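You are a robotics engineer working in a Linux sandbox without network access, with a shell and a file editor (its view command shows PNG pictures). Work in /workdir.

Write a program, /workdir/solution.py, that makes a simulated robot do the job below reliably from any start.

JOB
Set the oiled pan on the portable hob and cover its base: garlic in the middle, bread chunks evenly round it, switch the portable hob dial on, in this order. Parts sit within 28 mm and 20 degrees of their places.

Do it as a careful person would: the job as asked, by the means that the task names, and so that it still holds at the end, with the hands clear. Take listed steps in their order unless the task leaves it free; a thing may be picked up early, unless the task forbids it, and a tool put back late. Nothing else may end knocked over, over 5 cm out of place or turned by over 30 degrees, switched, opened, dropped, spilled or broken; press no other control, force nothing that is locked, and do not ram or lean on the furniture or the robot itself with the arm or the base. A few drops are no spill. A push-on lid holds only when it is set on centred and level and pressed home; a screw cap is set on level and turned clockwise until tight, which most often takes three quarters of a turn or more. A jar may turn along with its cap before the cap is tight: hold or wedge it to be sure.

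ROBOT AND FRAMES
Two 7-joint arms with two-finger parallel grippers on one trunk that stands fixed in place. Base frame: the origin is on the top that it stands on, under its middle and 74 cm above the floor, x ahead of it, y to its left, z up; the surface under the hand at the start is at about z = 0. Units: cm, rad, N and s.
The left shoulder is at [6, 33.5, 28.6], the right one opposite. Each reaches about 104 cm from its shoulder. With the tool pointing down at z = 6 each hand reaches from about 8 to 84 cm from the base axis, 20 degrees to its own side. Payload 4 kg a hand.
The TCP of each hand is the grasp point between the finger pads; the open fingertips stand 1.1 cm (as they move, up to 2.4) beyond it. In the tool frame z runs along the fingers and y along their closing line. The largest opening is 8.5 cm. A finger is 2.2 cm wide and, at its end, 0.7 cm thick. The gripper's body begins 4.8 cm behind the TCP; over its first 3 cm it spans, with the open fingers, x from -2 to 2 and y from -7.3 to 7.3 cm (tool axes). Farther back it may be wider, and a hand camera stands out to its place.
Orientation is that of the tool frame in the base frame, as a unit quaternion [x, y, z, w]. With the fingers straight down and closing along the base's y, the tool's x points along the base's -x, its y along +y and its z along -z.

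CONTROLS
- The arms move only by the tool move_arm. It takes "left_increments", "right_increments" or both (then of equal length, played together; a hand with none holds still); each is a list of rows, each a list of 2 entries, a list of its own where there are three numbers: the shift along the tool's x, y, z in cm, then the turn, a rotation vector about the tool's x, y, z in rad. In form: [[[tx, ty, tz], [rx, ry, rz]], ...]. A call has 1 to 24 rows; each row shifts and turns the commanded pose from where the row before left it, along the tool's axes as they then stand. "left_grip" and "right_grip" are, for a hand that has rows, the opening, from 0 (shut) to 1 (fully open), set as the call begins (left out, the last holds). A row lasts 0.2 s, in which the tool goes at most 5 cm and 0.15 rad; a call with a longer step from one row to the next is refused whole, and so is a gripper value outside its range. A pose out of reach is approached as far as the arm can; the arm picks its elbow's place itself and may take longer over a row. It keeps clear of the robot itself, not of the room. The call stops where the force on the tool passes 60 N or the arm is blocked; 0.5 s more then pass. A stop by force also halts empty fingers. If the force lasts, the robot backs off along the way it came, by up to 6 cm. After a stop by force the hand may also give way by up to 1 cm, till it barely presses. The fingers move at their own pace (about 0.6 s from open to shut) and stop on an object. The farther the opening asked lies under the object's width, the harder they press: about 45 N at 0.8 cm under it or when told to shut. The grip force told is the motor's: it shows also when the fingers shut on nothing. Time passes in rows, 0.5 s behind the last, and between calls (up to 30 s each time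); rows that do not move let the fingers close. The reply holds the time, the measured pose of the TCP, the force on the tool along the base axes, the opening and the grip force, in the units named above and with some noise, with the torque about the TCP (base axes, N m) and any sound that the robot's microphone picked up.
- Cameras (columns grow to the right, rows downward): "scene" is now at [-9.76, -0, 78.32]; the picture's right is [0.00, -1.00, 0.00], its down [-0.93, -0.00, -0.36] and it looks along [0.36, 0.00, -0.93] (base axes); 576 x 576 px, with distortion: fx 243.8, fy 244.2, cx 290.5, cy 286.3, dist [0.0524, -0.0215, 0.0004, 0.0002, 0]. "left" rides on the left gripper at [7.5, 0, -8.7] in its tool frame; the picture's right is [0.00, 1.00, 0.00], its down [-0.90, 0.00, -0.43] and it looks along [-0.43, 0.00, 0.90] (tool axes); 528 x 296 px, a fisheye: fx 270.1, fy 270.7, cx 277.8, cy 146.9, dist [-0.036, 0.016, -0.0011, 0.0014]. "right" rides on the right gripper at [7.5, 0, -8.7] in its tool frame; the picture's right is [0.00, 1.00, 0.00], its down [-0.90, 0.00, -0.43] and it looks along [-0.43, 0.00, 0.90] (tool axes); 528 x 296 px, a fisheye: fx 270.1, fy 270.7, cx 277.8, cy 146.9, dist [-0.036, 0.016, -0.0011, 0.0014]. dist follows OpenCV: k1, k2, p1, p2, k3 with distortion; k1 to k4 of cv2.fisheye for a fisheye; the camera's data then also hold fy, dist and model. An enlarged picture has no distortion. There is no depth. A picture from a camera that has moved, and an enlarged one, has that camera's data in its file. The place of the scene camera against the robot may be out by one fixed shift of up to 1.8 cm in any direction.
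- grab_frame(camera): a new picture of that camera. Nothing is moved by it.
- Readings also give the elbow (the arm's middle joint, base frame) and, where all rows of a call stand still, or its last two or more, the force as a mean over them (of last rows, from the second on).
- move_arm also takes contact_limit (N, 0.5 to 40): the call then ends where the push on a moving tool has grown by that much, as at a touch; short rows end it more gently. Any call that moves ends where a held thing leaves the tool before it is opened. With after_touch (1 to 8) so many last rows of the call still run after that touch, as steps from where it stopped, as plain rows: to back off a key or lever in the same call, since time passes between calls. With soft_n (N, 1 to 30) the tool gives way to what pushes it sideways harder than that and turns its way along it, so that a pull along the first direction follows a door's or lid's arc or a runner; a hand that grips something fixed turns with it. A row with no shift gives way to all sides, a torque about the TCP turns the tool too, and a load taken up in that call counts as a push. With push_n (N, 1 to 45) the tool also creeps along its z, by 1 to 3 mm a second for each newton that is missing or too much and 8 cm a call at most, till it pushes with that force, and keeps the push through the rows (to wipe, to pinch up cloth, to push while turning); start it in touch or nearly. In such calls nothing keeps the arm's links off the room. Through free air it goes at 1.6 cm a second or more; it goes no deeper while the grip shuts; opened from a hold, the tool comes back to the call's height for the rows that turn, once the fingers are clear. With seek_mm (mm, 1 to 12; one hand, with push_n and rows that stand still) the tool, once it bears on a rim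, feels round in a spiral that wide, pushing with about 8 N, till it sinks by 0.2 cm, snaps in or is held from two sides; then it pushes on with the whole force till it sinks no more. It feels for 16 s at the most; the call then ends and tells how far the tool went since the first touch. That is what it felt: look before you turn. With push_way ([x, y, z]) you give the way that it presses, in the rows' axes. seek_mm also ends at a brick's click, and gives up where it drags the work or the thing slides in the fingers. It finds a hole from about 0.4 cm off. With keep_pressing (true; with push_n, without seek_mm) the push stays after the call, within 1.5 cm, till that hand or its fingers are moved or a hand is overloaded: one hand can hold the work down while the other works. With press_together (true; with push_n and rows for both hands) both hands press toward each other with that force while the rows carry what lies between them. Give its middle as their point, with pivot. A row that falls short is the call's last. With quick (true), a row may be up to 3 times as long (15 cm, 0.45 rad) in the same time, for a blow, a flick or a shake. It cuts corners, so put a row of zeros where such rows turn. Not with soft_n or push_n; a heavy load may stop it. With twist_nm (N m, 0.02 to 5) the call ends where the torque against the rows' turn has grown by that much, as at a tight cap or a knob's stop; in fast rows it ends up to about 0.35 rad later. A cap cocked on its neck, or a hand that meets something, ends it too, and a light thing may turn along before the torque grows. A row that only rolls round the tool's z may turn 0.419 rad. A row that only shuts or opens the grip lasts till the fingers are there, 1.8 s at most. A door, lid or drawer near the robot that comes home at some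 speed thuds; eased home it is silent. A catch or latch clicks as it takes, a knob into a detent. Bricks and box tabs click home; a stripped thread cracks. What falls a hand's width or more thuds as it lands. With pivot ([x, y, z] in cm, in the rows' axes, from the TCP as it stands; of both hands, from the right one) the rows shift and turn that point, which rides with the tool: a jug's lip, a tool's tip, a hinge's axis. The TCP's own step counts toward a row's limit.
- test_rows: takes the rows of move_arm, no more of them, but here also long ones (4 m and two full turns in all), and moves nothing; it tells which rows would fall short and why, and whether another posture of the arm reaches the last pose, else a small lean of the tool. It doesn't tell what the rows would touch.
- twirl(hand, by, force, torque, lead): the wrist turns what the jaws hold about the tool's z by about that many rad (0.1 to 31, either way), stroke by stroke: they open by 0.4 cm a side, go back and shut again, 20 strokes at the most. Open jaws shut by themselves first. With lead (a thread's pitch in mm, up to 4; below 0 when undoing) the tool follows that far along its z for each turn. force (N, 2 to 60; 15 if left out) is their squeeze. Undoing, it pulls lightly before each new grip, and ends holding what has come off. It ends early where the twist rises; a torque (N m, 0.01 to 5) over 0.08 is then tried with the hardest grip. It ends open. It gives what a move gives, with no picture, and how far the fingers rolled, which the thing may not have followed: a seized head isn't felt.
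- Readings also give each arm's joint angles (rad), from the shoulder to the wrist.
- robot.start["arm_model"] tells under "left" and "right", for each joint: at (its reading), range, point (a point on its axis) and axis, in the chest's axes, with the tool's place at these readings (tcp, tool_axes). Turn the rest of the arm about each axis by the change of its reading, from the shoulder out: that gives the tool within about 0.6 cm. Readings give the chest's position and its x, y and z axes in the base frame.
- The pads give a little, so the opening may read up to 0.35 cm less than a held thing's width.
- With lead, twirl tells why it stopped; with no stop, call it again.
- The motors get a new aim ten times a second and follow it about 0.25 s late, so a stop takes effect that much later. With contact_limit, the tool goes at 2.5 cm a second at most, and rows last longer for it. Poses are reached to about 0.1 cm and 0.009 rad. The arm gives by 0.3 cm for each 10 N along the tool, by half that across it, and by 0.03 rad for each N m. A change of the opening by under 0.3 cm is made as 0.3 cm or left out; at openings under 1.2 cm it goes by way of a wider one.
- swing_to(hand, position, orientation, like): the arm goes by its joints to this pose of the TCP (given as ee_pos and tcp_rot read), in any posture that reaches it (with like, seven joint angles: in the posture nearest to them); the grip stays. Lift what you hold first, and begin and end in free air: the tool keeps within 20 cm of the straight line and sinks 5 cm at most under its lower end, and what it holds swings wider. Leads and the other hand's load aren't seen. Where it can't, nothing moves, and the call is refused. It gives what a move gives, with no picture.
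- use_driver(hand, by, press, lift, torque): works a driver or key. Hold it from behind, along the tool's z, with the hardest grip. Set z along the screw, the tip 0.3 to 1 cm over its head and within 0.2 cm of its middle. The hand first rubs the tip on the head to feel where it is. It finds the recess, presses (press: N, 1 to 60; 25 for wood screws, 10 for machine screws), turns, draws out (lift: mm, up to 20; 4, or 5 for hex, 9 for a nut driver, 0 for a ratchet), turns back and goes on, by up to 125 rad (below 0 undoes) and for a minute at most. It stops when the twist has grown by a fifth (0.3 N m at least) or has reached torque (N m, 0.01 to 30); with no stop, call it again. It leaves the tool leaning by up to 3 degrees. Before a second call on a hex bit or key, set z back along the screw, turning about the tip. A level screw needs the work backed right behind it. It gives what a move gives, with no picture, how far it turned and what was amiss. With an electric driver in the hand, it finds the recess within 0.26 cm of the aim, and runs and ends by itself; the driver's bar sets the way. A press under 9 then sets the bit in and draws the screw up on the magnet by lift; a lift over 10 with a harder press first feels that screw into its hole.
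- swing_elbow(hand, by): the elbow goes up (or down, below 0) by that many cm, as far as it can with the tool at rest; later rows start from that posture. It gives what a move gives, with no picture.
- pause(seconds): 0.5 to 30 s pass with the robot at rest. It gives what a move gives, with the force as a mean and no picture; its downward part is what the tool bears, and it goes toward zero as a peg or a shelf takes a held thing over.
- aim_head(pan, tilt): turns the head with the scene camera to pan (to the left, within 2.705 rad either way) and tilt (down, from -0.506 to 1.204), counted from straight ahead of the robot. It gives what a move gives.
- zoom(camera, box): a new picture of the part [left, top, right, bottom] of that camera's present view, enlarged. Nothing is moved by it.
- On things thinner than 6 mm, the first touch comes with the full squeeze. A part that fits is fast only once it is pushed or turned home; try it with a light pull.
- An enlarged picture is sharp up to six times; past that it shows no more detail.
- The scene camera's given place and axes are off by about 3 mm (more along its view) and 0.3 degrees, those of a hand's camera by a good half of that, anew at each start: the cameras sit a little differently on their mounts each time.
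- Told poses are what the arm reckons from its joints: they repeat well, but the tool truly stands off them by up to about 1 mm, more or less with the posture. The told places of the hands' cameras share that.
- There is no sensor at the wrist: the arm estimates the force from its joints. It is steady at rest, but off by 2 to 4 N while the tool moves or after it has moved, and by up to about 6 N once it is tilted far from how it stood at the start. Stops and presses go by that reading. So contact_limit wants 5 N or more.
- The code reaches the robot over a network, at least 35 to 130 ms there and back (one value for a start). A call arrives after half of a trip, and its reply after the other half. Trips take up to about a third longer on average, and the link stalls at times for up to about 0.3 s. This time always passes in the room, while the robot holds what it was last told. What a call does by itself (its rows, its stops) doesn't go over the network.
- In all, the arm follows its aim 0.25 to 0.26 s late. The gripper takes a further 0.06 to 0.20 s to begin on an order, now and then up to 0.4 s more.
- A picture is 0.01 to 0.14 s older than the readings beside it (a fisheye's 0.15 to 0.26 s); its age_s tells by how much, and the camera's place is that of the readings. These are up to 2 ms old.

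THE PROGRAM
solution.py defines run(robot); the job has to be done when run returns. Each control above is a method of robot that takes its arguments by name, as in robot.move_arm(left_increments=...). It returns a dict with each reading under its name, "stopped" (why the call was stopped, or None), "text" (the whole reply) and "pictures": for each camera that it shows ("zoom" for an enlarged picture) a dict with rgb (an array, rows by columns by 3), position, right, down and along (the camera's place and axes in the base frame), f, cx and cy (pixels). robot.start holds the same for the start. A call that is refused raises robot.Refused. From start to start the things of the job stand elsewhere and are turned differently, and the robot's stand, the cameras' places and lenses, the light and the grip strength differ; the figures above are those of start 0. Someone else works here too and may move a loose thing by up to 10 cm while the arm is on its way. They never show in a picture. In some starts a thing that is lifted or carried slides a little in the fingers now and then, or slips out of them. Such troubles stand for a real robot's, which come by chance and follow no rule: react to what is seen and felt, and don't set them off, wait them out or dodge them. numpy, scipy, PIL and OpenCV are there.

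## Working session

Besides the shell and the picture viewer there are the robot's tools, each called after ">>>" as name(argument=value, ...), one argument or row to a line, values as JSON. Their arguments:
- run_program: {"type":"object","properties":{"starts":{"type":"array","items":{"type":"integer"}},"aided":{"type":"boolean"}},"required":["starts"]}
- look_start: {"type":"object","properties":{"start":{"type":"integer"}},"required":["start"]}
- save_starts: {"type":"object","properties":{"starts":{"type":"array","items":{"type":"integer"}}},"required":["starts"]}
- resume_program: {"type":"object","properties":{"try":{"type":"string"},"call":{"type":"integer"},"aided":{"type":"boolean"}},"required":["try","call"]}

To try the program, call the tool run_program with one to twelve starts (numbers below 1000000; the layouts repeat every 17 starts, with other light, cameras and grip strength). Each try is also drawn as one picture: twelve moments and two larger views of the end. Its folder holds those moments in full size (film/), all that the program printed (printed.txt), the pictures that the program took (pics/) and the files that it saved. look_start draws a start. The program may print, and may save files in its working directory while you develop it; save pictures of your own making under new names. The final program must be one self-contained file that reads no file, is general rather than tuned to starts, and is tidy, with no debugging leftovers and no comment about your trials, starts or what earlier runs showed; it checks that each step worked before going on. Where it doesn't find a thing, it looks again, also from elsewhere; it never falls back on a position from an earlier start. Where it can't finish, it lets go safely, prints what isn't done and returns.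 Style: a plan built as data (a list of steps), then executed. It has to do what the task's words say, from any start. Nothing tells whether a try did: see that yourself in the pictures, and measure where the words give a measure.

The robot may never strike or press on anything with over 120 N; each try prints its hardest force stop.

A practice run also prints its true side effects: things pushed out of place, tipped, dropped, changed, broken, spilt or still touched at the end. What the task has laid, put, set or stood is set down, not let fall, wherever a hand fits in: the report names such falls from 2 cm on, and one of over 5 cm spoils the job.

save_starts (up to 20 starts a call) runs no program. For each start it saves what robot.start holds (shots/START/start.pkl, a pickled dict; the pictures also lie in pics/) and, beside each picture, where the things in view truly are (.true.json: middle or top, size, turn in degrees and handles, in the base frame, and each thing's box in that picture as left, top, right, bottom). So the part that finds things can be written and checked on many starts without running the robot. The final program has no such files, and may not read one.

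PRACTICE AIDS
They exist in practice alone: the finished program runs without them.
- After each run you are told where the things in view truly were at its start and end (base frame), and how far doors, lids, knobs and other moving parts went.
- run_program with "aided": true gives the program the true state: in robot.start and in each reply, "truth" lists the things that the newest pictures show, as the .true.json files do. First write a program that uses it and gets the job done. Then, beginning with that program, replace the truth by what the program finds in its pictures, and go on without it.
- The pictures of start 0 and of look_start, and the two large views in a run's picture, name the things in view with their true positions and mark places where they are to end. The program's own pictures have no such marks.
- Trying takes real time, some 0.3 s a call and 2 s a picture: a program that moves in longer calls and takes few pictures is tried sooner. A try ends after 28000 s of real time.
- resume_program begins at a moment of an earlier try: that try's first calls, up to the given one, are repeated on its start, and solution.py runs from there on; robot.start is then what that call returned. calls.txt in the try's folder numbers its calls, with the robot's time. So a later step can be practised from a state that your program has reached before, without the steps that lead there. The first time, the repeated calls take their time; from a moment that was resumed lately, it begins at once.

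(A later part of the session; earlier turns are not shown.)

```bash
cd /workdir && cat dev/p8_job.py
```

```text
# ------------------------------------------------------------------ the job

OVERVIEW, CLOSE_UP = 44, 25
PAN_LOOKOUTS = [(44, 38), (24, 38)], [(52, 22), (32, 22), (32, 48)]
HOB_LOOKOUTS = [(40, -8), (22, -8)], [(32, 12), (32, -28), (50, -8)]
FOOD_LOOKOUTS = ([(22, -12), (22, -38), (42, -38), (42, -12)],
                 [(32, -25), (50, -25), (32, -54), (14, -52), (14, -20), (14, 6), (50, 8)])
TOUCH = 6.0


def placed(frame, goal, far=1.3, turn=np.radians(12)):
    return np.less(apart(frame, goal), (far, turn)).all()


class Cook:
    """The steps of the job. Each looks first, does what is still to do, and raises Trouble if that fails."""

    def __init__(self, robot):
        self.left, self.right = Arm(robot, "left"), Arm(robot, "right")
        self.room = Room([self.left, self.right])
        self.kinds = {kind.name: kind for kind in (Clove(), Chunk())}
        self.white, self.load, self.surveyed = {}, None, False

    # ---- getting about

    def travel(self, arm, goal):
        if placed(arm.pose, goal, 0.15, 0.02):
            return
        balls, solids = hand_balls(arm.opening), self.room.solids(arm, self.load and self.load.part)
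        if clearance(solids, goal, balls) <= 0:
            raise Trouble(f"the {arm.side} hand has no room where it should go")
        if self.load:
            balls = np.vstack([balls, [*inv(self.load.grip)[:3, 3], self.load.part.kind.radius]])
        for _ in range(2):
            if not arm.at_ease:
                self.unwind(arm)
            arm.follow(arm.route(goal, solids, balls))
            arm.lift_elbow()
            if arm.at_ease:
                return
        raise Trouble(f"the {arm.side} arm does not keep its posture")

    def unwind(self, arm):
        """Raise a hand clear of everything, and swing its arm into the upright posture."""
        arm.slide(raised(arm.pose, max(38 - arm.pose[2, 3], 1)), slack=np.inf)
        if arm.pose[2, 3] < 24:
            raise Trouble(f"the {arm.side} hand does not rise")
        arm.swing(arm.aimed_at(np.array([36, np.sign(arm.foot[1]) * 38, 0]), OVERVIEW + 3))

    def view(self, arm, point, distance, yaw=0.0):
        """Take the camera over a point, if there is room for the hand; tells whether there was."""
        goals = np.array([arm.aimed_at(point, distance, yaw, pitch) for pitch in (0.25, 0.1, -0.05, 0.45, -0.25)])
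        usable = arm.reaches(goals[:, None]) & (clearance(self.room.solids(arm), goals, hand_balls(FULL_OPENING)) > 3.5)
        if usable.any():
            self.travel(arm, goals[usable.argmax()])
        return usable.any()

    def tour(self, arm, spots, level=0.0):
        """Take the arm's open hand over each spot in turn, leaving out those that it cannot get to."""
        if arm.opening < FULL_OPENING - 0.3:
            arm.grip(FULL_OPENING)
        for x, y in spots:
            with suppress(Trouble):
                if self.view(arm, np.array([x, y, level]), OVERVIEW):
                    yield arm

    def park(self, arm):
        self.travel(arm, arm.aimed_at(np.array([26, np.sign(arm.foot[1]) * 38, 0]), OVERVIEW))

    def get_ready(self):
        for arm in (self.left, self.right):
            self.unwind(arm)

    # ---- the hob and its dial

    def find_hob(self):
        """Find the hob. Two views of its dial from opposite sides also tell how the camera sits on its mount."""
        arm, views = self.right, []
        for spots in HOB_LOOKOUTS:
            views += [arm.look_wide() for _ in self.tour(arm, spots)]
            self.room.hob = find_hob(views) if views else None
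            if self.room.hob is not None:
                break
        else:
            raise Trouble("the hob is not to be seen")
        (first, one), (second, other) = [(self.look_at_dial(side), arm.pose) for side in (-1, 1)]
        shift = np.linalg.lstsq((other - one)[:2, :3], (first - second)[:2, 3], rcond=0.1)[0]
        if length(shift) < 0.8:
            arm.lens_shift += shift
            self.room.hob[:2, 3] += (first[:3, 3] + one[:3, :3] @ shift - self.room.dial)[:2]

    def look_at_dial(self, side):
        """The dial's frame, seen with the camera to the left (1) or the right (-1) of the arm."""
        arm, point = self.right, self.room.dial
        seen = self.view(arm, point, CLOSE_UP, np.arctan2(*(point - arm.shoulder)[1::-1]) + side * np.pi / 2)
        dial = find_dial(arm.look_closely(point, 4.2), point) if seen else None
        if dial is None:
            raise Trouble("the dial's pointer is not to be seen")
        return dial

    def switch_on(self):
        arm, room, opening = self.right, self.room, 2 * DIAL_RADIUS + 1.4
        for side in (-1, -1, 1, 1):
            dial = self.look_at_dial(side)
            turn = wrapped(yaw_of(room.hob) + DIAL_ON - yaw_of(dial))
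            if abs(turn) < 0.1:
                return
            tools = downward(dial[:3, 3] + (fingertip(2 * DIAL_RADIUS) - 1.4) * UP,
                             np.add.outer(turns(24), np.linspace(0, turn - 0.14, 10)))
            gaps = clearance(room.solids(arm), raised(tools, 2.5), hand_balls(opening + 4)).min(1)
            path = tools[np.argmax(np.where(arm.reaches(tools) & arm.reaches(raised(tools, APPROACH)), gaps, -9))]
            arm.grip(opening)
            self.travel(arm, raised(path[0], LIFT))
            arm.slide(path[0], contact_limit=2 * TOUCH)
            arm.grip(2 * DIAL_RADIUS - 0.5)
            arm.follow(line(arm.pose, path[-1], turn_step=0.06), slack=np.inf, twist_nm=0.6)
            arm.grip(opening)
            arm.slide(raised(arm.pose, LIFT))
        raise Trouble("the dial does not stay at ON")

    # ---- the pan

    def measure_pan(self, arm, near):
        """Whether views from either side of a point show the pan there; notes its pose."""
        views = [arm.look_wide() for _ in self.tour(arm, [near[:2] + (side, 0) for side in (10, -10)], near[2])]
        pan = find_pan(views, self.white[arm], near, 4) if views else None
        if pan is not None:
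            self.room.note_pan(pan)
        return pan is not None

    def find_pan(self):
        self.park(self.right)
        arm, views = self.left, []
        for spots in PAN_LOOKOUTS:
            views += [arm.look_wide() for _ in self.tour(arm, spots)]
            if not views:
                continue
            self.white.setdefault(arm, table_tone(views))
            oil, oily = find_oil(views, self.white[arm], np.array([35, 28, 0]), 34)
            near = oil[:3, 3] * [1, 1, 0]
            if HOB_TOP in self.room.levels_at(near, -4, pan=False):
                near = find_oil(views, self.white[arm], near + HOB_TOP * UP, 6)[0][:3, 3] - PAN_FLOOR * UP
            if self.measure_pan(arm, near):
                return
        raise Trouble("the pan is not to be seen")

    def pan_is_set(self):
        hob = self.room.hob
        return self.measure_pan(self.right, hob[:3, 3]) and placed(self.room.pan, hob @ spin(2, HANDLE_HEADING), 1.8)

    def set_pan(self):
        goal = self.room.hob @ spin(2, HANDLE_HEADING)
        for _ in range(3):
            self.find_pan()
            if placed(self.room.pan, goal, 1.2, 0.1):
                break
            self.carry_pan(goal)
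            if placed(self.room.pan, goal):
                break
        self.park(self.left)
        if not self.pan_is_set():
            raise Trouble("the pan is not square on the ring")

    def carry_pan(self, goal):
        arm, room = self.left, self.room
        grip, path = room.pan_move(arm, goal)
        arm.grip(3.0)
        self.travel(arm, backed(room.pan @ grip, APPROACH))
        for goal_tool in (backed(room.pan @ grip, 4), room.pan @ grip):
            arm.slide(goal_tool, contact_limit=2 * TOUCH)
            oil, oily = find_oil([arm.look()], self.white[arm], room.pan[:3, 3], 3)
            if oily < 0.25 or length((oil - room.pan)[:2, 3]) > 1.4:
                raise Trouble("the pan has been moved")
        arm.grip(0)
        if arm.opening < 0.12:
            raise Trouble("the fingers missed the pan's rim")
        try:
            arm.follow([frame @ grip for frame in path], slack=1.2)
        finally:
            self.lower_pan(grip)

    def lower_pan(self, grip):
        """Set the pan down on what is under it, and take the fingers off its rim."""
        arm = self.left
        pan = arm.pose @ inv(grip)
        drop = pan[2, 3] - max(self.room.levels_at(pan[:3, 3], OIL_RADIUS, pan=False))
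        if arm.opening > 0.12:
            arm.slide(raised(arm.pose, -drop - 0.1), 0.4, slack=np.inf, contact_limit=8)
        self.room.pan = raised(pan, -drop)
        arm.grip(3.0)
        arm.slide(backed(arm.pose, APPROACH))

    # ---- finding the garlic and the bread

    def survey(self):
        """Find the board, the leaflet and all parts, from further places if some are missing or in doubt."""
        arm, room, views, tiles = self.right, self.room, [], []
        over_pan = [room.pan[:2, 3] + (side, 0) for side in (-5, 5)] if room.pan is not None else []
        for spots, least in ((over_pan + FOOD_LOOKOUTS[0], 1.1), (FOOD_LOOKOUTS[1], 0.8)):
            for _ in self.tour(arm, spots):
                views.append(arm.look_wide())
                tiles.append(arm.look_sharp())
            if not views:
                continue
            self.white.setdefault(arm, table_tone(views))
            room.board = find_board(views, self.white[arm])
            if room.leaflet is None:
                room.leaflet = find_leaflet([view for view in views if view.eye[0] > 35])
            wanted = {kind: sum(place[0] == name for place in PLACES) for name, kind in self.kinds.items()}
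            candidates = [pair for kind, count in wanted.items() for pair in self.parts_in(tiles, kind, count)]
            room.parts = most_convincing(candidates, wanted, least)
            if len(room.parts) == len(PLACES):
                break
        self.surveyed = True

    def sights(self, kind, pictures, near, most=4):
        showing = [picture for picture in pictures if picture.shows(near, 1.5 * picture.scale_at(near))]
        return [Sight(kind, picture, self.white[self.right], near, self.room.covers(near))
                for picture in sorted(showing, key=lambda picture: length(picture.eye - near))[:most]]

    def parts_in(self, tiles, kind, count):
        """What may be parts of a kind in some pictures, where they were last seen or anywhere else, with their merits."""
        room, found = self.room, []
        for frame in [part.frame for part in room.parts if part.kind is kind]:
            if sights := self.sights(kind, tiles, frame[:3, 3], 3):
                again = refit_part(sights, frame, [0.2, 0.2, 0, 0, 0, 0.12])
                if quality(sights, again) > kind.convincing:
                    found.append((frame if placed(again, frame, 0.4, 0.17) else again, quality(sights, again) + 0.1))
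        for tile in tiles if len(found) < count else ():
            pixel = (tile.eye[2] - 2) / tile.focal[0]
            for at in kind.likely_pixels(tile.rgb, self.white[self.right], pixel):
                for near in room.places_under(tile, at, kind.stand):
                    if any(length(near - frame[:3, 3]) < 1.5 for frame, _ in found) or not tile.shows(near, 1.5 / pixel):
                        continue
                    sights = self.sights(kind, tiles, near, 3)
                    frame = sights and fit_part(kind, sights, near, room.levels_at(near))
                    if sights and room.could_hold(frame[:3, 3]):
                        found.append((frame, quality(sights, frame) + 0.03 * len(sights)))
        doubts = [sum(length(frame[:3, 3] - spot) < 2 for spot in room.vacant_spots) for frame, _ in found]
        return [(Part(kind, frame), merit / kind.convincing - 0.25 * doubt) for (frame, merit), doubt in zip(found, doubts)]

    def examine(self, part):
        """Fit a part's pose to close views of it; one that leans gets more views."""
        arm, room, kind = self.right, self.room, part.kind
        near, pictures = part.frame[:3, 3], []
        room.vacant_spots.append(near)
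        for count in (2, 4):
            while len(pictures) < count:
                self.travel(arm, room.next_view(arm, part, CLOSE_UP, pictures))
                pictures.append(arm.look_closely(near, 5.2))
            sights = self.sights(kind, pictures, near)
            frame = fit_part(kind, sights, near, room.levels_at(near))
            if quality(sights, frame) > kind.convincing and tilt_of(frame) < 0.1:
                break
        others = [other for other in room.parts if other is not part]
        if quality(sights, frame) < 0.85 * kind.convincing or overlaps(Part(kind, frame), others):
            raise Trouble(f"a {kind.name} is not where it was seen")
        room.vacant_spots = [spot for spot in room.vacant_spots[:-1] if length(spot - frame[:3, 3]) > 3]
        part.frame = frame

    def glance(self, part):
        """Whether one look from where the hand is shows a part about where it is thought to be; corrects its pose."""
        near = part.frame[:3, 3]
        sights = self.sights(part.kind, [self.right.look_closely(near, 4.6)], near)
        if not sights:
            return False
        frame = refit_part(sights, part.frame, [0.2, 0.2, 0, 0, 0, 0.12])
        if quality(sights, frame) < part.kind.convincing or not placed(frame, part.frame, 0.7, 0.25):
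            return False
        part.frame = frame
        return True

    # ---- moving them

    def reach_for(self, move):
        """Bring the open fingers before a part; tells whether it still lies as it did when the move was planned."""
        arm, part, planned = self.right, move.part, move.part.frame
        arm.grip(move.width + 2 * move.gap)
        self.travel(arm, backed(planned @ move.grip, APPROACH))
        if self.glance(part):
            part.frame = between(planned, part.frame, 0.4)
        else:
            self.examine(part)
            self.travel(arm, backed(planned @ move.grip, APPROACH))
        return placed(part.frame, planned, 0.7, 0.25)

    def pick(self, move):
        arm, part = self.right, move.part
        tool = part.frame @ move.grip
        self.room.failed_grips.append(tool)
        arm.slide(backed(tool, 3.5))
        arm.slide(tool, slack=0.35, contact_limit=TOUCH)
        if move.width > SHUT and not arm.close_gently(move.width, part.kind.squeeze):
            raise Trouble(f"the fingers found no {part.kind.name}")
        if move.lifted:
            self.load = move
            arm.slide(raised(arm.pose, LIFT), 1.0)

    def holds(self):
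        """Whether the part is still between the fingers. Where the force is too faint to tell, the camera does."""
        arm, kind = self.right, self.load.part.kind
        if arm.squeeze() > FAINT_SQUEEZE:
            return True
        frame = arm.pose @ inv(self.load.grip)
        fingers = np.split(carry(arm.pose, hand_balls(arm.opening)[:2 * len(FINGER), :3]), 2)
        sight = Sight(kind, arm.look_closely(frame[:3, 3], 4.2), self.white[arm], frame[:3, 3], fingers)
        return quality([sight], frame) > 0.1

    def put(self, goal):
        """Take the part in the hand to a pose, and let go of it there."""
        arm, move = self.right, self.load
        tool = raised(goal @ move.grip, 0.1)
        self.travel(arm, raised(tool, LIFT))
        if not self.holds():
            raise Trouble(f"the {move.part.kind.name} has slipped")
        arm.slide(raised(tool, 3.0))
        arm.slide(tool, 0.4, slack=1.5, contact_limit=TOUCH)
        self.release(move)

    def shove(self, move):
        """Take a part along its surface. If it turns loose in the fingers, they still push it on."""
        arm = self.right
        for _ in range(3):
            arm.slide(move.goal @ move.grip, 0.4, slack=np.inf, contact_limit=TOUCH)
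            if "held thing" not in (arm.reply["stopped"] or ""):
                break
        self.release(move)

    def release(self, move):
        arm = self.right
        frame = arm.pose @ inv(move.grip)
        for gap in (RELEASE_GAP, 0.3, 0.5):
            arm.grip(max(move.width + 2 * gap, arm.opening + 0.35))
            if arm.squeeze() < FAINT_SQUEEZE:
                break
        move.part.frame, self.load = raised(frame, -0.1), None
        arm.follow(line(arm.pose, backed(arm.pose, 3), 1.2) + line(backed(arm.pose, 3), backed(arm.pose, APPROACH)))

    def goal_of(self, place):
        name, frame = place
        return raised(self.room.pan @ spin(2, -HANDLE_HEADING) @ frame, PAN_FLOOR + self.kinds[name].stand)

    def part_at(self, place):
        return next((part for part in self.room.parts
                     if part.kind.name == place[0] and placed(part.frame, self.goal_of(place))), None)

    def take_stock(self):
        if not self.pan_is_set():
            self.set_pan()
        self.survey()

    def part_for(self, place):
        """The part to move next for a place: one that lies in its way, or else a spare one of its kind."""
        goal, settled = self.goal_of(place), [self.part_at(other) for other in PLACES]
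        spare = [part for part in self.room.parts if part not in settled]
        choice = ([part for part in spare if length((part.frame - goal)[:2, 3]) < 4]
                  or [part for part in spare if part.kind.name == place[0]])
        if not choice:
            raise Trouble(f"no {place[0]} is to be seen")
        return self.room.choose(self.right, choice, goal, sum(map(bool, settled)) > len(PLACES) / 2)

    def move_of_neighbour(self, part, goal):
        """A move that takes away a chunk which keeps the fingers from a part."""
        other = self.room.blocker(self.right, part, goal)
        if other:
            self.examine(other)
            if move := self.room.move_nearer(self.right, other, goal):
                return move
        raise Trouble(f"the fingers cannot get at a {part.kind.name}")

    def lay(self, place):
        """Bring a part to a place in the pan: at once if one grip suits both ends, else by way of a free spot."""
        if not self.surveyed:
            self.take_stock()
        arm, room, goal, aside = self.right, self.room, self.goal_of(place), None
        for _ in range(8):
            if self.part_at(place):
                return
            part = self.part_for(place)
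            if part is not aside:
                self.examine(part)
            if self.part_at(place):
                return
            direct = part.kind.name == place[0] and room.move_to(arm, part, goal, 8.0 if part is aside else 5.0)
            move = direct or room.move_nearer(arm, part, goal) or self.move_of_neighbour(part, goal)
            if self.reach_for(move):
                self.pick(move)
                if move.lifted:
                    self.put(move.goal)
                else:
                    self.shove(move)
                if not direct or not self.glance(part):
                    self.examine(move.part)
                    aside = move.part
                room.forget_failed_grips()
        raise Trouble(f"the {place[0]} does not stay in its place")

    def check_base(self):
        """Look at the pan and all that is in it afresh, and put right what has shifted or has had to make room."""
        self.take_stock()
        for place in 2 * PLACES:
            self.lay(place)

    # ---- after trouble, and at the end

    def put_back(self):
        """Set what the right hand holds down where it came from or, failing that, on what is under it."""
        try:
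            self.put(self.load.part.frame)
        except Trouble:
            if self.load and self.holds():
                self.right.slide(raised(self.right.pose, -self.right.pose[2, 3]), 0.5, slack=np.inf, contact_limit=TOUCH)
                self.release(self.load)

    def let_go(self):
        """Put back what the right hand holds, and draw both hands up."""
        self.surveyed = False
        if self.load and self.holds():
            self.put_back()
        self.load = None
        for arm in (self.left, self.right):
            if arm.pose[2, 3] < 18:
                arm.grip(arm.opening + 0.5)
                arm.slide(backed(arm.pose, 5), slack=np.inf)
                arm.slide(raised(arm.pose, max(24 - arm.pose[2, 3], 1)), slack=np.inf)

    def withdraw(self):
        for arm in (self.right, self.left):
            self.park(arm)


PLACES = [("garlic clove", spin(2, GARLIC_HEADING))] + [
    ("bread chunk", spin(2, np.radians(turn)) @ pose((radius, 0, 0))) for radius, turn in BREAD_PLACES]

PLAN = [
    ("raise the hands", Cook.get_ready),
    ("find the hob", Cook.find_hob),
    ("find the garlic and the bread", Cook.survey),
    ("set the pan on the hob", Cook.set_pan),
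    *[(f"lay a {place[0]} in place {number}", Cook.lay, place) for number, place in enumerate(PLACES)],
    ("check the pan's base", Cook.check_base),
    ("switch the hob on", Cook.switch_on),
    ("draw the hands back", Cook.withdraw),
]
LET_GO = "let go", Cook.let_go
RETRIES = 16


def run(robot):
    """Work through the plan. After a step that fails, the hands let go and the step starts again with a fresh look."""
    cook = Cook(robot)

    def succeeds(title, action, *details):
        try:
            action(cook, *details)
        except Exception as trouble:
            print(f"{title}: {trouble}")
            return False
        return True

    for number, step in enumerate(PLAN):
        if not succeeds(*step) and not any(succeeds(*LET_GO) and succeeds(*step) for _ in range(RETRIES)):
            if succeeds(*LET_GO):
                succeeds(*PLAN[-1])
            print("Not done:", "; ".join(title for title, *_ in PLAN[number:]))
            return
    print("Done: the pan is on the hob with its base covered, and the hob is on.")
```

```bash
cd /workdir && cat dev/p2_arm.py
```

```text
# ------------------------------------------------------------------ the arms

FULL_OPENING, SHUT, FAINT_SQUEEZE = 8.5, 0.3, 0.25
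PAD_HALF_WIDTH, PAD_THICKNESS, PAD_LENGTH = 1.1, 0.75, 3.75
JOINT_RESERVES, LEAST_BENDS = np.array([0.3, 0.3, 0.05, 0.9, 0.1, 0.2]), np.array([0.3, 0.45])
OPEN_SPACE = np.array([48, 0, 0])
STILL = [[0, 0, 0], [0, 0, 0]]

# The hand as balls (x, y, z, radius): a finger, counted from its pad's face and tip, and the rest in the tool frame.
PAD = np.array([(x, y, -up, 0) for x in (-PAD_HALF_WIDTH, 0, PAD_HALF_WIDTH) for y in (0, PAD_THICKNESS)
                for up in np.linspace(0, 0.75 * PAD_LENGTH, 4)])
BACK = np.array([(side * (0.73 + 0.62 * share), 1.4 + 1.95 * share, -0.65 - 4.2 * share, 0)
                 for side in (-1, 0, 1) for share in np.linspace(0, 1, 7)])
LINK = np.array([(x, y, z, 0) for x in (-1.95, 1.95) for y, z in ((-0.3, -5.4), (1.0, -4.6), (2.3, -4.5))]
                + [(0, 2.0, -6.0, 1.5)])
FINGER = np.vstack([PAD, BACK, LINK])
FLANK = np.array([(0, 5.3, -5.5, 1.6), (0, 5.7, -7.6, 1.6), (0, 2.0, -6.8, 2.1), (5.0, 2.5, -16, 3.3)])
PALM = np.vstack([FLANK, FLANK * [1, -1, 1, 1], (0, 0, -6.8, 2.1), (-4.3, 0, -10.5, 2.7), (8.2, 0, -10, 2.7),
                  (0, 0, -12, 4.2), (0, 0, -16, 4.2), (0, 0, -21, 4.8), (0, 0, -26, 4.8), (0, 0, -31, 5.5)])


def fingertip(opening):
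    """How far the fingertips stand beyond the TCP; they swing on links."""
    return np.sqrt(5.75 ** 2 - (opening / 2 - 0.57) ** 2) - 3.3


def hand_balls(opening, gap=0.0):
    """The hand in the tool frame for one or many openings, each finger moved out by a further gap."""
    opening = np.asarray(opening, float)
    finger = FINGER + np.stack([0 * opening, opening / 2 + gap, fingertip(opening), 0 * opening], -1)[..., None, :]
    return np.concatenate([finger, finger * [1, -1, 1, 1], np.broadcast_to(PALM, (*opening.shape, *PALM.shape))], -2)


def eased(count):
    """Shares of a way, for rows that start and end gently."""
    pace = np.minimum(1, np.minimum(np.arange(count) + 1, count - np.arange(count)) / 2.5)
    return np.cumsum(pace) / pace.sum()


def line(start, goal, step=2.5, turn_step=0.12):
    far, turn = apart(start, goal)
    return [between(start, goal, share) for share in eased(int(max(far / step, turn / turn_step)) + 2)]


class Arm:
    """One arm: its reach with the elbow upright, its moves, its fingers and its camera."""

    def __init__(self, robot, side):
        self.robot, self.side, self.reply = robot, side, robot.start
        model = robot.start["arm_model"][side]
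        shoulder, elbow, wrist = (np.array(model["point"][i]) for i in (1, 3, 5))
        self.foot = np.add(robot.start["chest position"], model["point"][0])
        self.shoulder = np.array([*self.foot[:2], robot.start["chest position"][2] + shoulder[2]])
        self.upper, self.fore, self.hand = length(elbow - shoulder), length(wrist - elbow), length(model["tcp"] - wrist)
        self.sense = float(np.sign(model["axis"][0][2]))
        self.limits = np.array(model["range"])[[0, 1, 3, 4, 5, 6], 1]
        self.lens = Picture(robot.start["pictures"][side])
        self.mount = inv(self.pose) @ pose(self.lens.eye, self.lens.axes.T)
        self.lens_shift = np.zeros(3)

    def reading(self, name):
        return np.array(self.reply[f"{self.side}_{name}"], float)

    @property
    def pose(self):
        return pose(self.reading("ee_pos"), Rotation.from_quat(self.reading("tcp_rot")).as_matrix())

    @property
    def opening(self):
        return float(self.reading("width"))

    def squeeze(self):
        """The grip force. One reading is noisy, so a faint one is taken twice more."""
        readings = [self.reading("grasp_force")]
        while 0.1 < max(readings) < 3 and len(readings) < 3:
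            self.order([STILL])
            readings.append(self.reading("grasp_force"))
        return float(np.mean(readings))

    def solid(self):
        joints = [self.pose[:3, 3], backed(self.pose, self.hand)[:3, 3], self.reading("elbow"), self.shoulder]
        return lambda points: np.min([off_segment(points, a, b) - radius
                                      for a, b, radius in zip(joints, joints[1:], (10, 6, 6))], axis=0)

    def angles(self, tools):
        """The six angles that give tool poses with the elbow upright."""
        x, y, z = np.moveaxis(backed(tools, self.hand)[..., :3, 3] - self.shoulder, -1, 0)
        cosine = (x * x + y * y + z * z - self.upper ** 2 - self.fore ** 2) / (2 * self.upper * self.fore)
        bend = np.arccos(np.clip(cosine, -1, 1))
        lean = np.arctan2(np.hypot(x, y), z) - np.arctan2(self.fore * np.sin(bend), self.upper + self.fore * np.cos(bend))
        swing = np.arctan2(y, x)
        rest = spin(1, -lean - bend) @ spin(2, -swing) @ tools
        return np.stack([swing, lean, bend, np.arctan2(rest[..., 1, 2], rest[..., 0, 2]), tilt_of(rest),
                         np.arctan2(-rest[..., 2, 1], rest[..., 2, 0])], -1)

    def tool_at(self, angles):
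        swing, lean, bend, twist, nod, roll = np.moveaxis(angles, -1, 0)
        elbow = pose(self.shoulder) @ spin(2, swing) @ spin(1, lean) @ pose(self.upper * UP)
        wrist = elbow @ spin(1, bend) @ pose(self.fore * UP)
        return wrist @ spin(2, twist) @ spin(1, nod) @ spin(2, roll + np.pi) @ pose(self.hand * UP)

    def reaches(self, paths, reserve=1.0):
        """Whether the arm can pass along each path, a row of close poses, with its wrist before the trunk."""
        angles = self.angles(np.asarray(paths))
        return ((np.abs(angles) < self.limits - reserve * JOINT_RESERVES).all((-1, -2))
                & (np.sign(self.foot[1]) * angles[..., 0] > 0.2 * reserve - np.pi / 2).all(-1)
                & (angles[..., [2, 4]] > reserve * LEAST_BENDS).all((-1, -2))
                & (np.abs(np.diff(angles, axis=-2)) < 2).all((-1, -2)))

    def arc(self, start, goal, bulge=0.0, step=3.5):
        """Poses from start to goal with all joints turning evenly, off their stops; it may bulge into open space."""
        first, last = self.angles(start), self.angles(goal)
        inward = (OPEN_SPACE - (start + goal)[:3, 3] / 2) * [1, 1, 0]

        def at(shares):
            shifts = np.outer(bulge * np.sin(np.pi * shares), inward / length(inward))
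            return pose(shifts) @ self.tool_at(first + np.outer(shares, last - first))

        rough = at(np.linspace(0, 1, 11))
        far, turn = 10 * np.max([apart(a, b) for a, b in zip(rough, rough[1:])], axis=0)
        return [*at(eased(int(max(far / step, turn / 0.135)) + 3)[:-1]), goal]

    def route(self, goal, solids, balls):
        """A path to a pose that strays no more than it must to keep the balls clear; only near its ends may it be tight."""
        start = self.pose
        ends = np.array([start, goal])
        gaps = clearance(solids, ends, balls)
        heights = 0, 3, 7, 12, 20, 28
        for margin, (up, down, bulge) in product((2.5, 1.2), sorted(product(heights, heights, (0, 4, 9, 15)), key=sum)):
            first, last = raised(start, up), raised(goal, down)
            rise, descent = line(start, first) if up else [], line(last, goal) if down else []
            path = np.array(rise + self.arc(first, last, bulge) + descent)
            needs = np.minimum(margin, (gaps - 0.3 + 0.2 * length(path[:, None, :3, 3] - ends[:, :3, 3])).min(1))
            if self.reaches(path, 0.4) and (clearance(solids, path, balls) >= needs).all():
                return list(path)
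        raise Trouble(f"the {self.side} arm has no free way")

    def order(self, rows, **options):
        self.reply = self.robot.move_arm(**{f"{self.side}_increments": rows}, **options)

    def follow(self, path, slack=0.6, **options):
        """Move through the poses and come to rest on the last. A stop counts as arriving if it is within the slack."""
        steps = [inv(a) @ b for a, b in zip([self.pose] + path, path)]
        rows = [[step[:3, 3].tolist(), Rotation.from_matrix(step[:3, :3]).as_rotvec().tolist()] for step in steps] + [STILL]
        for first in range(0, len(rows), 24):
            self.order(rows[first:first + 24], **options)
            if self.reply["stopped"]:
                break
        far, turn = apart(self.pose, path[-1])
        if max(far, 7 * turn) > slack:
            raise Trouble(f"the {self.side} arm ended {far:.1f} cm and {turn:.2f} rad short ({self.reply['stopped']})")

    def slide(self, goal, step=2.5, **options):
        self.follow(line(self.pose, goal, step), **options)

    def posture(self, tool):
        """The seven joint angles that give a tool pose with the elbow upright."""
        swing, lean, bend, twist, nod, roll = self.angles(tool).tolist()
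        return [self.sense * swing, lean, 0.0, bend, -self.sense * twist, nod, -self.sense * roll]

    @property
    def at_ease(self):
        """Whether the arm has the posture that its moves are planned for; it picks its own, and may turn its wrist over."""
        joints = self.reading("joint angles")
        return (joints[5] > 0 and abs(joints[2]) < 1 and abs(joints - self.posture(self.pose)).max() < 2
                and self.reaches(self.pose[None], 0.4))

    def swing(self, goal):
        """Go to a pose in free air by the joints, ending with the elbow upright."""
        self.reply = self.robot.swing_to(hand=self.side, position=goal[:3, 3].tolist(), like=self.posture(goal),
                                         orientation=Rotation.from_matrix(goal[:3, :3]).as_quat().tolist())

    def lift_elbow(self):
        """Bring the elbow upright again where it has drifted aside."""
        if abs(self.reading("joint angles")[2]) > 0.5:
            self.reply = self.robot.swing_elbow(hand=self.side, by=30)

    def grip(self, opening):
        """Set the fingers and wait until they have come to rest."""
        order = {f"{self.side}_grip": float(np.clip(opening / FULL_OPENING, 0, 1))}
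        self.order([STILL] * 3, **order)
        for _ in range(5):
            before = self.opening
            if abs(before - opening) < 0.1:
                break
            self.order([STILL] * 2, **order if abs(before - opening) > 0.4 else {})
            if abs(self.opening - before) < 0.05 and not self.reply["stopped"]:
                break

    def close_gently(self, width, force):
        """Close on a soft thing of about this width until it presses back with the force; tells whether it does.

        The fingers make no short moves, so each short step begins by opening them."""
        opening = width - 0.15
        while opening > 0.6 * width:
            if self.opening < opening + 0.4:
                self.grip(opening + 0.55)
            self.grip(opening)
            felt = self.squeeze()
            if felt > force:
                return True
            opening -= 0.08 if felt > FAINT_SQUEEZE else 0.15
        return False

    def taken(self, data):
        picture = Picture(data)
        picture.eye += self.pose[:3, :3] @ self.lens_shift
        return picture

    def look(self):
        return self.taken(self.robot.grab_frame(camera=self.side)["pictures"][self.side])

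    def zoom(self, box):
        return self.taken(self.robot.zoom(camera=self.side, box=[int(round(edge)) for edge in box])["pictures"]["zoom"])

    def pixel_of(self, point):
        """Where a point given in the tool frame shows in this hand's camera."""
        return self.lens.pixels((inv(self.mount) @ [*point, 1])[:3] @ self.lens.axes + self.lens.eye)

    def look_wide(self):
        """The part of the view that lies above the open fingers."""
        picture = self.look()
        picture.rgb = picture.rgb[:int(self.pixel_of([PAD_HALF_WIDTH, 0, fingertip(FULL_OPENING)])[1]) - 8]
        return picture

    def look_sharp(self):
        """The middle of the wide view, enlarged."""
        middle, bottom = self.pixel_of([PAD_HALF_WIDTH, 0, fingertip(FULL_OPENING)])
        return self.zoom([middle - 0.47 * self.lens.focal[0], 0, middle + 0.47 * self.lens.focal[0], bottom - 8])

    def look_closely(self, point, radius):
        """An enlarged picture of what lies within a radius of a point."""
        local = (inv(self.pose) @ [*point, 1])[:3]
        half, size = self.lens.focal[0] * radius / length(local - self.mount[:3, 3]), np.array(self.lens.rgb.shape[1::-1])
        middle = np.clip(self.pixel_of(local), half, size - half)
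        return self.zoom([*np.maximum(middle - half, 0), *np.minimum(middle + half, size)])

    def aimed_at(self, point, distance, yaw=0.0, pitch=0.25):
        """The tool pose whose camera has the point at a distance, in the part of its view above the fingers."""
        tool = downward((0, 0, 0), yaw, pitch)
        camera = tool @ self.mount @ spin(0, 0.2) @ pose(distance * UP)
        return pose(point - camera[:3, 3]) @ tool
```

```bash
cd /workdir && cat dev/p7_room.py
```

```text
# ------------------------------------------------------------------ the room, and ways to move things in it

APPROACH, LIFT, STEEPEST_GRIP = 8.0, 5.0, 1.35
FINGER_GAPS = {0.7: 0.0, 0.35: 0.8}
RELEASE_GAP, LEAST_ROOM = 0.15, 0.15
SURFACE_TRUST = 0.15
PAN_BALLS = np.array([(*(radius * heading(turn))[:2], z, size) for turn in turns(24)
                      for radius, z, size in ((OIL_RADIUS, 0.4, 0.4), (RIM_RADIUS, RIM_HEIGHT, 0.1))]
                     + [(*point, HANDLE_RADIUS) for point in np.linspace(*HANDLE, 7)])


@dataclass(eq=False)
class Part:
    kind: Kind
    frame: np.ndarray


@dataclass(eq=False)
class Move:
    """How a part is gripped (the tool's pose in its frame, the width, the fingers' gap) and where it is put."""
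    part: Part
    grip: np.ndarray
    width: float
    gap: float
    goal: np.ndarray
    cost: float
    lifted: bool = True


def overlaps(part, others):
    """Whether the core of a part lies within any of some others."""
    core = carry(part.frame, np.vstack([0.6 * part.kind.corners, [0, 0, 0]]))
    return any(other.kind.solid(other.frame)(core).min() < PART_GIVE for other in others)


def most_convincing(candidates, wanted, least):
    """Of pairs (part, merit), the best parts that can all be there at once, and of each kind no more than are wanted."""
    parts = []
    for part, merit in sorted(candidates, key=lambda pair: -pair[1]):
        if (merit > least and sum(other.kind is part.kind for other in parts) < wanted[part.kind]
                and not overlaps(part, parts) and not any(overlaps(other, [part]) for other in parts)):
            parts.append(part)
    return parts


def pan_solid(frame):
    back = inv(frame)

    def distance(points):
        local = carry(back, points)
        section = np.stack([length(local[..., :2]), local[..., 2]], -1)
        wall = off_segment(section, (OIL_RADIUS + 0.2, PAN_FLOOR), (RIM_RADIUS - 0.15, RIM_HEIGHT)) - 0.15
        base = beyond(section - (OIL_RADIUS, PAN_FLOOR - SURFACE_TRUST))
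        return np.min([wall, base, off_segment(local, *HANDLE) - HANDLE_RADIUS], axis=0)
    return distance


class Room:
    """Where things stand, as far as they have been seen."""

    def __init__(self, arms):
        self.arms, self.parts = arms, []
        self.hob = self.pan = self.board = self.leaflet = None
        self.left_edge = None
        self.failed_grips, self.vacant_spots = [], []

    def note_pan(self, frame):
        """The room is taken to be bare no farther to the left than the pan or the left arm have been seen to reach."""
        self.pan = frame
        reach = carry(frame, PAN_BALLS[:, :3])[:, 1].max() + 4
        self.left_edge = max(self.left_edge or self.arms[0].shoulder[1] + 18, reach)

    def solids(self, arm, without=None, carried=()):
        """All that this arm must keep off."""
        found = [lambda points: points[..., 2] + SURFACE_TRUST, column(np.zeros(3), 6, 10), column(np.zeros(3), 4, 90)]
        found += [column(other.foot, 6, other.shoulder[2] + 6) for other in self.arms]
        found += [other.solid() for other in self.arms if other is not arm]
        if self.hob is not None:
            found += [block(self.hob, *HOB_CORNERS), column(self.dial, DIAL_RADIUS, self.dial[2])]
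        if self.board is not None:
            found.append(block(self.board, (-BOARD_HALF, -BOARD_HALF, -BOARD_TOP), (BOARD_HALF, BOARD_HALF, -SURFACE_TRUST)))
        if self.leaflet is not None:
            found.append(block(self.leaflet, (-0.2, -LEAFLET_HALF - 2.5, -3), (8, LEAFLET_HALF + 2.5, LEAFLET_LENGTH)))
        if self.pan is not None:
            found.append(lambda points: self.left_edge - points[..., 1])
            found += [pan_solid(self.pan)] if without is not self.pan else []
        return found + [part.kind.solid(part.frame) for part in self.parts if part is not without and part not in carried]

    @property
    def dial(self):
        return carry(self.hob, DIAL[None])[0]

    def in_pan(self, point):
        return self.pan is not None and length(point[:2] - self.pan[:2, 3]) < RIM_RADIUS

    def levels_at(self, point, margin=1.0, pan=True):
        """The heights of the surfaces on which something at this point may stand."""
        if pan and self.in_pan(point):
            return [self.pan[2, 3] + PAN_FLOOR]
        offs = {level: off[0] for level, off in self.off_tops(point[None]).items()}
        return [level for level, off in offs.items() if off < margin] + ([0.0] if min(offs.values()) > -margin else [])

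    def off_tops(self, points):
        """How far points lie outside the outlines of the hob and the board, under the heights of their tops."""
        tops = {HOB_TOP: (self.hob, *HOB_CORNERS), BOARD_TOP: (self.board, [-BOARD_HALF] * 2, [BOARD_HALF] * 2)}
        return {level: block(frame, (*low[:2], -99), (*high[:2], 99))(points)
                for level, (frame, low, high) in tops.items() if frame is not None}

    def could_hold(self, point):
        """Whether a part could lie here: not far above a surface, and not on the dial or in the leaflet's print."""
        behind = (-0.5, -LEAFLET_HALF - 2, -9), (40, LEAFLET_HALF + 2, 40)
        in_print = self.leaflet is not None and block(self.leaflet, *behind)(point[None])[0] < 0
        in_robot = min(length((point - foot)[:2]) for foot in (np.zeros(3), *(arm.foot for arm in self.arms))) < 6
        return (not in_print and not in_robot and length(point - self.dial) > 2.5
                and any(0 < point[2] - level < 4.5 for level in self.levels_at(point, 2.5)))

    def places_under(self, picture, pixel, height):
        """The points at a height above some surface that a pixel may show."""
        levels = {0.0, BOARD_TOP, HOB_TOP} | ({self.pan[2, 3] + PAN_FLOOR} if self.pan is not None else set())
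        points = {level: picture.ground(pixel, level + height) for level in sorted(levels)}
        return [point for level, point in points.items() if level in self.levels_at(point) and self.could_hold(point)]

    def covers(self, point):
        """The outlines of things that can hide a part at this point, or be taken for a piece of it."""
        (x0, y0, _), (x1, y1, _) = HOB_CORNERS
        neighbours = [part for part in self.parts if 2.4 < length(part.frame[:3, 3] - point) < 7.5]
        found = [carry(part.frame, part.kind.corners) for part in neighbours]
        if point[2] < HOB_TOP:
            found.append(carry(self.hob, lattice(np.linspace(x0, x1, 9), np.linspace(y0, y1, 9)).reshape(-1, 3)))
        if self.pan is not None and not self.in_pan(point):
            found.append(carry(self.pan, RIM_RADIUS * heading(turns(24)) + RIM_HEIGHT * UP))
        return found

    def crowding(self, arm, part, feet):
        """How ill each point suits a part: for want of room, or as it lies near the trunk or the table's edge."""
        balls = np.array([(*(radius * heading(turn))[:2], height, 0) for turn in turns(12)
                          for radius, height in ((0, 1), (3, 1), (6, 2.5), (9, 2.5), (12, 2.5))])
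        gaps = np.array([clearance(self.solids(arm, part), pose(feet), ball[None]) for ball in balls])
        outlying = np.min(list(self.off_tops(feet).values()), axis=0)
        return (100 * (np.clip(1 - gaps, 0, 2).T / (2 + length(balls[:, :2])) ** 2).sum(1)
                + 0.2 * abs(length(feet - arm.shoulder * [1, 1, 0]) - 36) + np.maximum(18 - feet[:, 0], 0)
                + 2 * np.maximum(outlying, 0) + 20 * np.maximum(outlying - 9, 0))

    def free_spot(self, arm, part):
        """A level place with room round it, where the arm is at ease."""
        points = lattice(np.arange(17, 56, 1.5), np.arange(-54, 0, 1.5)).reshape(-1, 3)
        levels = [self.levels_at(point, 4.0) for point in points]
        points = np.array([point + level[0] * UP for point, level in zip(points, levels) if level in ([0.0], [BOARD_TOP])])
        return points[self.crowding(arm, part, points).argmin()]

    def next_view(self, arm, part, distance, pictures):
        """A tool pose near the present one from which a part is in plain sight, and from another side than before."""
        point, solids = part.frame[:3, 3], self.solids(arm, part)
        tools = np.array([arm.aimed_at(point, distance, yaw, pitch)
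                          for yaw in turns(18) for pitch in (0.25, -0.05, -0.35, -0.65, 0.55, 0.8)])
        ways = ((tools @ arm.mount)[:, :3, 3] - point) / distance
        lines = as_balls(ways[:, None] * np.arange(2.5, 20, 1.0)[:, None])
        costs = (2 * np.maximum(2.0 - clearance(solids, pose(point), lines), 0) + np.arccos(np.minimum(ways[:, 2], 1))
                 + 0.15 * np.abs(arm.angles(tools) - arm.angles(arm.pose)).sum(1))
        for picture in pictures:
            costs += 6 * np.maximum(0.55 - length(ways - (picture.eye - point) / distance), 0)
        usable = arm.reaches(tools[:, None]) & (clearance(solids, tools, hand_balls(arm.opening)) > 2)
        if not usable.any():
            raise Trouble(f"the camera cannot get near a {part.kind.name}")
        return tools[usable][costs[usable].argmin()]

    def access(self, arm, part, tools, widths, gap, least=LEAST_ROOM):
        """How cramped the hand is at each tool pose and on its ways to and from it; infinite where it cannot be."""
        solids, balls = self.solids(arm, part), hand_balls(widths, gap)
        ways = np.stack([backed(tools, back) for back in (APPROACH, 4, 1.4, 0.5, 0)]
                        + [raised(tools, up) for up in (2, LIFT)], 1)
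        room = np.where(arm.reaches(ways), 1.0, -1.0)
        for way in (4, 2, 3, 5, 1, 6, 0):
            able = room > least
            room[able] = np.minimum(room[able], clearance(solids, ways[able, way], balls[able]))
        return np.where(room > least, 6 * np.maximum(0.65 - room, 0) ** 2 + np.maximum(0.65 - room, 0), np.inf)

    def grip_costs(self, frame, grips):
        """The drawbacks of each grip on a part at a pose: its own, its slant, and how often one like it has failed."""
        picks = frame @ grips.poses
        failures = sum((length((picks - failed)[:, :3, 3]) < 2) & (abs(picks[:, :3, 1] @ failed[:3, 1]) > 0.93)
                       for failed in self.failed_grips)
        return grips.costs + slant_cost(picks) + (5.0 ** failures - 1) / 2

    def forget_failed_grips(self):
        """The latest grip has worked, so those that failed near it no longer count."""
        self.failed_grips = [tool for tool in self.failed_grips if apart(tool, self.failed_grips[-1])[0] > 4]

    def best_move(self, arm, part, grips, rests, spots, limit):
        """The least awkward move under a cost limit, or None. Each grip puts the part at its rest on one of the spots."""
        picks, puts = part.frame @ grips.poses, rests @ grips.poses
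        costs = self.grip_costs(part.frame, grips) + slant_cost(puts) + lean_cost(rests)
        order, best = np.argsort(costs)[:np.sum(costs < limit)], None
        for batch, (gap, dearer) in product(np.array_split(order, len(order) // 300 + 1), FINGER_GAPS.items()):
            batch = batch[costs[batch] + dearer < limit]
            picked = costs[batch] + dearer + self.access(arm, part, picks[batch], grips.widths[batch], gap)
            for spot in spots:
                batch, picked = batch[picked < limit], picked[picked < limit] + 0.1
                total = picked + self.access(arm, part, spot @ puts[batch], grips.widths[batch], RELEASE_GAP)
                if len(total) and total.min() < limit:
                    i, limit = batch[total.argmin()], total.min()
                    best = Move(part, grips.poses[i], grips.widths[i], gap, spot @ rests[i], limit)
        return best

    def move_to(self, arm, part, goal, limit):
        """A move that sets the part level on its goal, or just beside it where the neighbours crowd that."""
        spots = goal @ pose([(0, 0, 0), (0, 0.25, 0), (0, -0.25, 0), (-0.5, 0, 0), (0, 0.6, 0), (0, -0.6, 0)])
        corners, grips = as_balls(part.kind.corners), part.kind.firm
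        free = clearance(self.solids(arm, part), raised(spots, 0.4), corners) > PART_GIVE
        return self.best_move(arm, part, grips, np.tile(np.eye(4), (len(grips.poses), 1, 1)), spots[free], limit)

    def awkwardness(self, arm, part, frame):
        """The drawback of the best plain grip from above that a part would allow at a pose."""
        grips = part.kind.firm
        costs = self.grip_costs(frame, grips)
        plain = np.argsort(costs)[:300]
        cramped = self.access(arm, part, frame @ grips.poses[plain], grips.widths[plain], max(FINGER_GAPS))
        return min((costs[plain] + cramped).min(), 8)

    def choose(self, arm, parts, goal, crowded):
        """The part to take to a goal next. Those that a plain upright grip suits are saved for the crowded places."""
        def hindrance(part):
            grips = part.kind.firm
            plain = (tilt_of(grips.poses) > np.pi - 0.1) & (abs(grips.poses[:, 1, 1]) > 0.99)
            cramped = self.access(arm, part, part.frame @ grips.poses[plain], grips.widths[plain], max(FINGER_GAPS))
            return min(cramped.min(), 9) + 9 * tilt_of(part.frame)

        parts = sorted(parts, key=hindrance)
        for part in parts if crowded else parts[::-1]:
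            if len(parts) == 1 or self.move_to(arm, part, goal, 3.5):
                return part
        return next((part for part in parts if self.move_aside(arm, part, goal, part.kind.firm)), parts[0])

    def spots_before(self, arm, part, goal):
        """Frames on a free spot, first those from which the wrist need hardly turn to take the part on to its goal."""
        spot = self.free_spot(arm, part)
        swings = [np.arctan2(*(point - arm.shoulder)[1::-1]) for point in (spot, goal[:3, 3])]
        return upright(spot, yaw_of(goal) + swings[0] - swings[1] + np.radians([0, 45, -45, 90, -90, 135, -135, 180]))

    def move_aside(self, arm, part, goal, grips, limit=35.0):
        """A move to a free spot that leaves the part as near upright as one of the grips can."""
        return self.best_move(arm, part, grips, most_upright(part.kind, grips), self.spots_before(arm, part, goal), limit)

    def ways_out(self, arm, part, share):
        """Straight ways along its surface on which that share of a part gets to more room, with their drawbacks."""
        whole, core = (as_balls(carry(raised(part.frame, 0.3), size * part.kind.corners)) for size in (1, share))
        lowest = carry(part.frame, part.kind.corners)[:, 2].min()
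        level = min(self.levels_at(part.frame[:3, 3], 2), key=lambda level: abs(level - lowest))
        foot, solids, found = part.frame[:3, 3] * [1, 1, 0] + level * UP, self.solids(arm, part), []
        here = 0.3 * self.crowding(arm, part, foot[None])[0] + self.awkwardness(arm, part, part.frame)
        for yaw in [*(yaw_of(self.hob) + turns(16)), *(yaw_of(self.board) + turns(4) if self.board is not None else [])]:
            shifts = np.outer(np.arange(29), heading(yaw))
            rubs, gaps = (np.minimum.accumulate(clearance(solids, pose(shifts), balls)) for balls in (whole, core))
            costs = 0.3 * self.crowding(arm, part, foot + shifts) + 0.1 * length(shifts) - 5 * np.minimum(rubs, 0)
            ends = [end for end in np.argsort(costs) if end > 3 and gaps[end] > min(gaps[0], 0) - 0.05
                    and self.levels_at(foot + shifts[end], 2) == [level]]
            found += [(pose(shifts[:end + 1]), costs[end] + self.awkwardness(arm, part, pose(shifts[end]) @ part.frame))
                      for end in ends[:1]]
        return sorted(((way, cost) for way, cost in found if cost < here - 1), key=lambda pair: pair[1])

    def passes(self, arm, part, tools, width, least):
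        """Whether the hand has room all along a way, and to leave it at its end."""
        return (arm.reaches(tools) and clearance(self.solids(arm, part), tools, hand_balls(width)).min() > least
                and self.access(arm, part, tools[-1:], [width], RELEASE_GAP, least)[0] < np.inf)

    def drag(self, arm, part, grips):
        """A move that draws a hemmed-in part along its surface into the open."""
        picks, holds = part.frame @ grips.poses, []
        for gap, dearer in FINGER_GAPS.items():
            costs = self.grip_costs(part.frame, grips) + dearer + self.access(arm, part, picks, grips.widths, gap)
            holds += [(i, gap, costs[i]) for i in np.argsort(costs)[:40] if costs[i] < np.inf]
        pairs = product(holds, self.ways_out(arm, part, 1.0) if holds else [])
        for (i, gap, cost), (way, _) in sorted(pairs, key=lambda pair: pair[0][2] + pair[1][1]):
            if self.passes(arm, part, way @ picks[i], grips.widths[i], LEAST_ROOM):
                return Move(part, grips.poses[i], grips.widths[i], gap, way[-1] @ part.frame, cost, lifted=False)
        return None

    def push(self, arm, part):
        """A move that pushes a part into the open with shut fingers. It can turn, so only its core must pass."""
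        solids, seeds = self.solids(arm, part), tips_from_above(part.frame[:3, 3], 3000, (-1.3, -1.3, -1), (1.3, 1.3, 1.3))
        for way, _ in self.ways_out(arm, part, 0.5):
            def merits(tips):
                pushes = part.kind.pushes(part.frame, tips, way[1, :3, 3])
                tools = pose(np.linspace(0, way[-1, :3, 3], 4))[:, None] @ part.frame @ pushes.poses
                gaps = clearance(solids, tools, hand_balls(SHUT)).min(0)
                return -self.grip_costs(part.frame, pushes) - 8 * np.maximum(0.5 - gaps, 0) - 30 * np.maximum(0.2 - gaps, 0)

            tips, scores = polished(merits, seeds[np.argsort(-merits(seeds))[:10]], [0.2, 0.2, 0.2, 0.1, 0.1, 0.15])
            pushes = part.kind.pushes(part.frame, tips[np.argsort(-scores)], way[1, :3, 3])
            for grip, cost in zip(pushes.poses, pushes.costs):
                tools = way @ part.frame @ grip
                if (cost < 8 and self.access(arm, part, tools[:1], [SHUT], 0, 0)[0] < np.inf
                        and self.passes(arm, part, tools, SHUT, 0)):
                    return Move(part, grip, SHUT, 0, way[-1] @ part.frame, cost, lifted=False)
        return None

    def move_nearer(self, arm, part, goal):
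        """A move after which a part is easier to take to its goal: by a firm grip if one has room and can right it."""
        firm = self.move_aside(arm, part, goal, part.kind.firm)
        if firm and tilt_of(firm.goal) < 0.6 and firm.cost < 12:
            return firm
        pinches = part.kind.pinches(part.frame)
        across = pinches.where(pinches.widths < part.kind.widest + 0.2)
        if firm:
            return self.move_aside(arm, part, goal, across, firm.cost - 2) or firm
        would_topple = 0.15 < tilt_of(part.frame) < 1.1
        return (would_topple and self.move_aside(arm, part, goal, across, 7.5) or self.drag(arm, part, across)
                or self.move_aside(arm, part, goal, across) or self.push(arm, part) or self.drag(arm, part, pinches))

    def blocker(self, arm, part, goal):
        """A chunk without which a part could be moved, found by thinking the nearest ones away in turn; or None."""
        chunks, room = [other for other in self.parts if other is not part and other.kind.name == Chunk.name], copy(self)
        for chunk in sorted(chunks, key=lambda chunk: apart(chunk.frame, part.frame)[0])[:4]:
            room.parts = [other for other in room.parts if other is not chunk]
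            if room.move_nearer(arm, part, goal):
                return chunk
        return None

    def pan_move(self, arm, goal):
        """A grip on the pan's rim, and a path that takes the pan to its goal, turning it as far as one grip can."""
        solids, hand = self.solids(arm, self.pan), hand_balls(0.4, 1.3)
        around = self.solids(arm, self.pan, [part for part in self.parts if self.in_pan(part.frame[:3, 3])])
        height, turn = max(goal[2, 3], self.pan[2, 3]) + 2.6, wrapped(yaw_of(goal) - yaw_of(self.pan))
        lifted = raised(self.pan, height - self.pan[2, 3])
        ways = [turn, turn - np.sign(turn) * 2 * np.pi, 0.7 * turn, 0.4 * turn, 0, -0.4 * turn]
        sides = sorted(turns(24)[2:-1], key=lambda side: abs(abs(wrapped(side)) - 0.7))
        for way, side, flip, lateness in product(ways, sides, (0, np.pi), (1, 2.5, 0.4)):
            grip = (spin(2, side) @ pose((RIM_RADIUS - 0.1, 0, RIM_HEIGHT)) @ spin(1, WALL_LEAN)
                    @ downward((0, 0, -0.8), np.pi / 2 + flip))
            shares = eased(int(max(apart(self.pan, goal)[0] / 1.6, abs(way) / 0.06)) + 4)
            places = lifted[:3, 3] + np.outer(shares, goal[:3, 3] - lifted[:3, 3]) * [1, 1, 0]
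            turned = np.interp(shares, [0, lateness / (1 + lateness), 1], [0, 1 / (1 + lateness), 1])
            level = upright(places, yaw_of(self.pan) + way * turned)
            end = raised(level[-1], goal[2, 3] - height)
            tools = np.array([backed(self.pan @ grip, APPROACH), self.pan @ grip, lifted @ grip, *(level @ grip),
                              end @ grip, backed(end @ grip, APPROACH)])
            if (arm.reaches(tools) and clearance(solids, tools[:2], hand).min() > 0.4
                    and clearance(around, tools, hand).min() > 0.4
                    and clearance(around, np.array([*level, raised(end, 0.5)]), PAN_BALLS).min() > 0.4):
                return grip, line(self.pan, lifted, 1.2) + list(level)
        raise Trouble("no grip on the pan's rim can take it to the hob")


def slant_cost(tools):
    slants = np.pi - tilt_of(tools)
    return np.where(slants < STEEPEST_GRIP, 1.2 * slants ** 2, np.inf)


def lean_cost(rests):
    """The drawback of letting go of a part that leans: from far enough over it may not right itself."""
    return np.interp(tilt_of(rests), [0, 0.3, 0.7, np.pi], [0, 0.9, 4, 21])


def most_upright(kind, grips):
    """For each grip, the part's pose on the plane z = 0 that leans least while the hand stays off that plane."""
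    axes = np.cross(grips.poses[:, :3, 2], -UP) + [1e-6, 0, 0]
    axes /= length(axes)[:, None]
    rests, left = np.tile(spin(0, np.pi), (len(axes), 1, 1)), np.arange(len(axes))
    for lean in np.radians(np.arange(0, 170, 8)):
        frames = pose(np.zeros((len(left), 3)), Rotation.from_rotvec(lean * axes[left]).as_matrix())
        frames = raised(frames, -(frames[:, 2, :3] @ kind.corners.T).min(1))
        tools, balls = frames @ grips.poses[left], hand_balls(grips.widths[left], RELEASE_GAP)
        heights = (balls[..., :3] @ tools[:, 2, :3, None])[..., 0] + tools[:, 2, 3:] - 1.25 * balls[..., 3]
        fits = heights.min(1) > 0.1
        rests[left[fits]], left = frames[fits], left[~fits]
        if not len(left):
            break
    return rests
```

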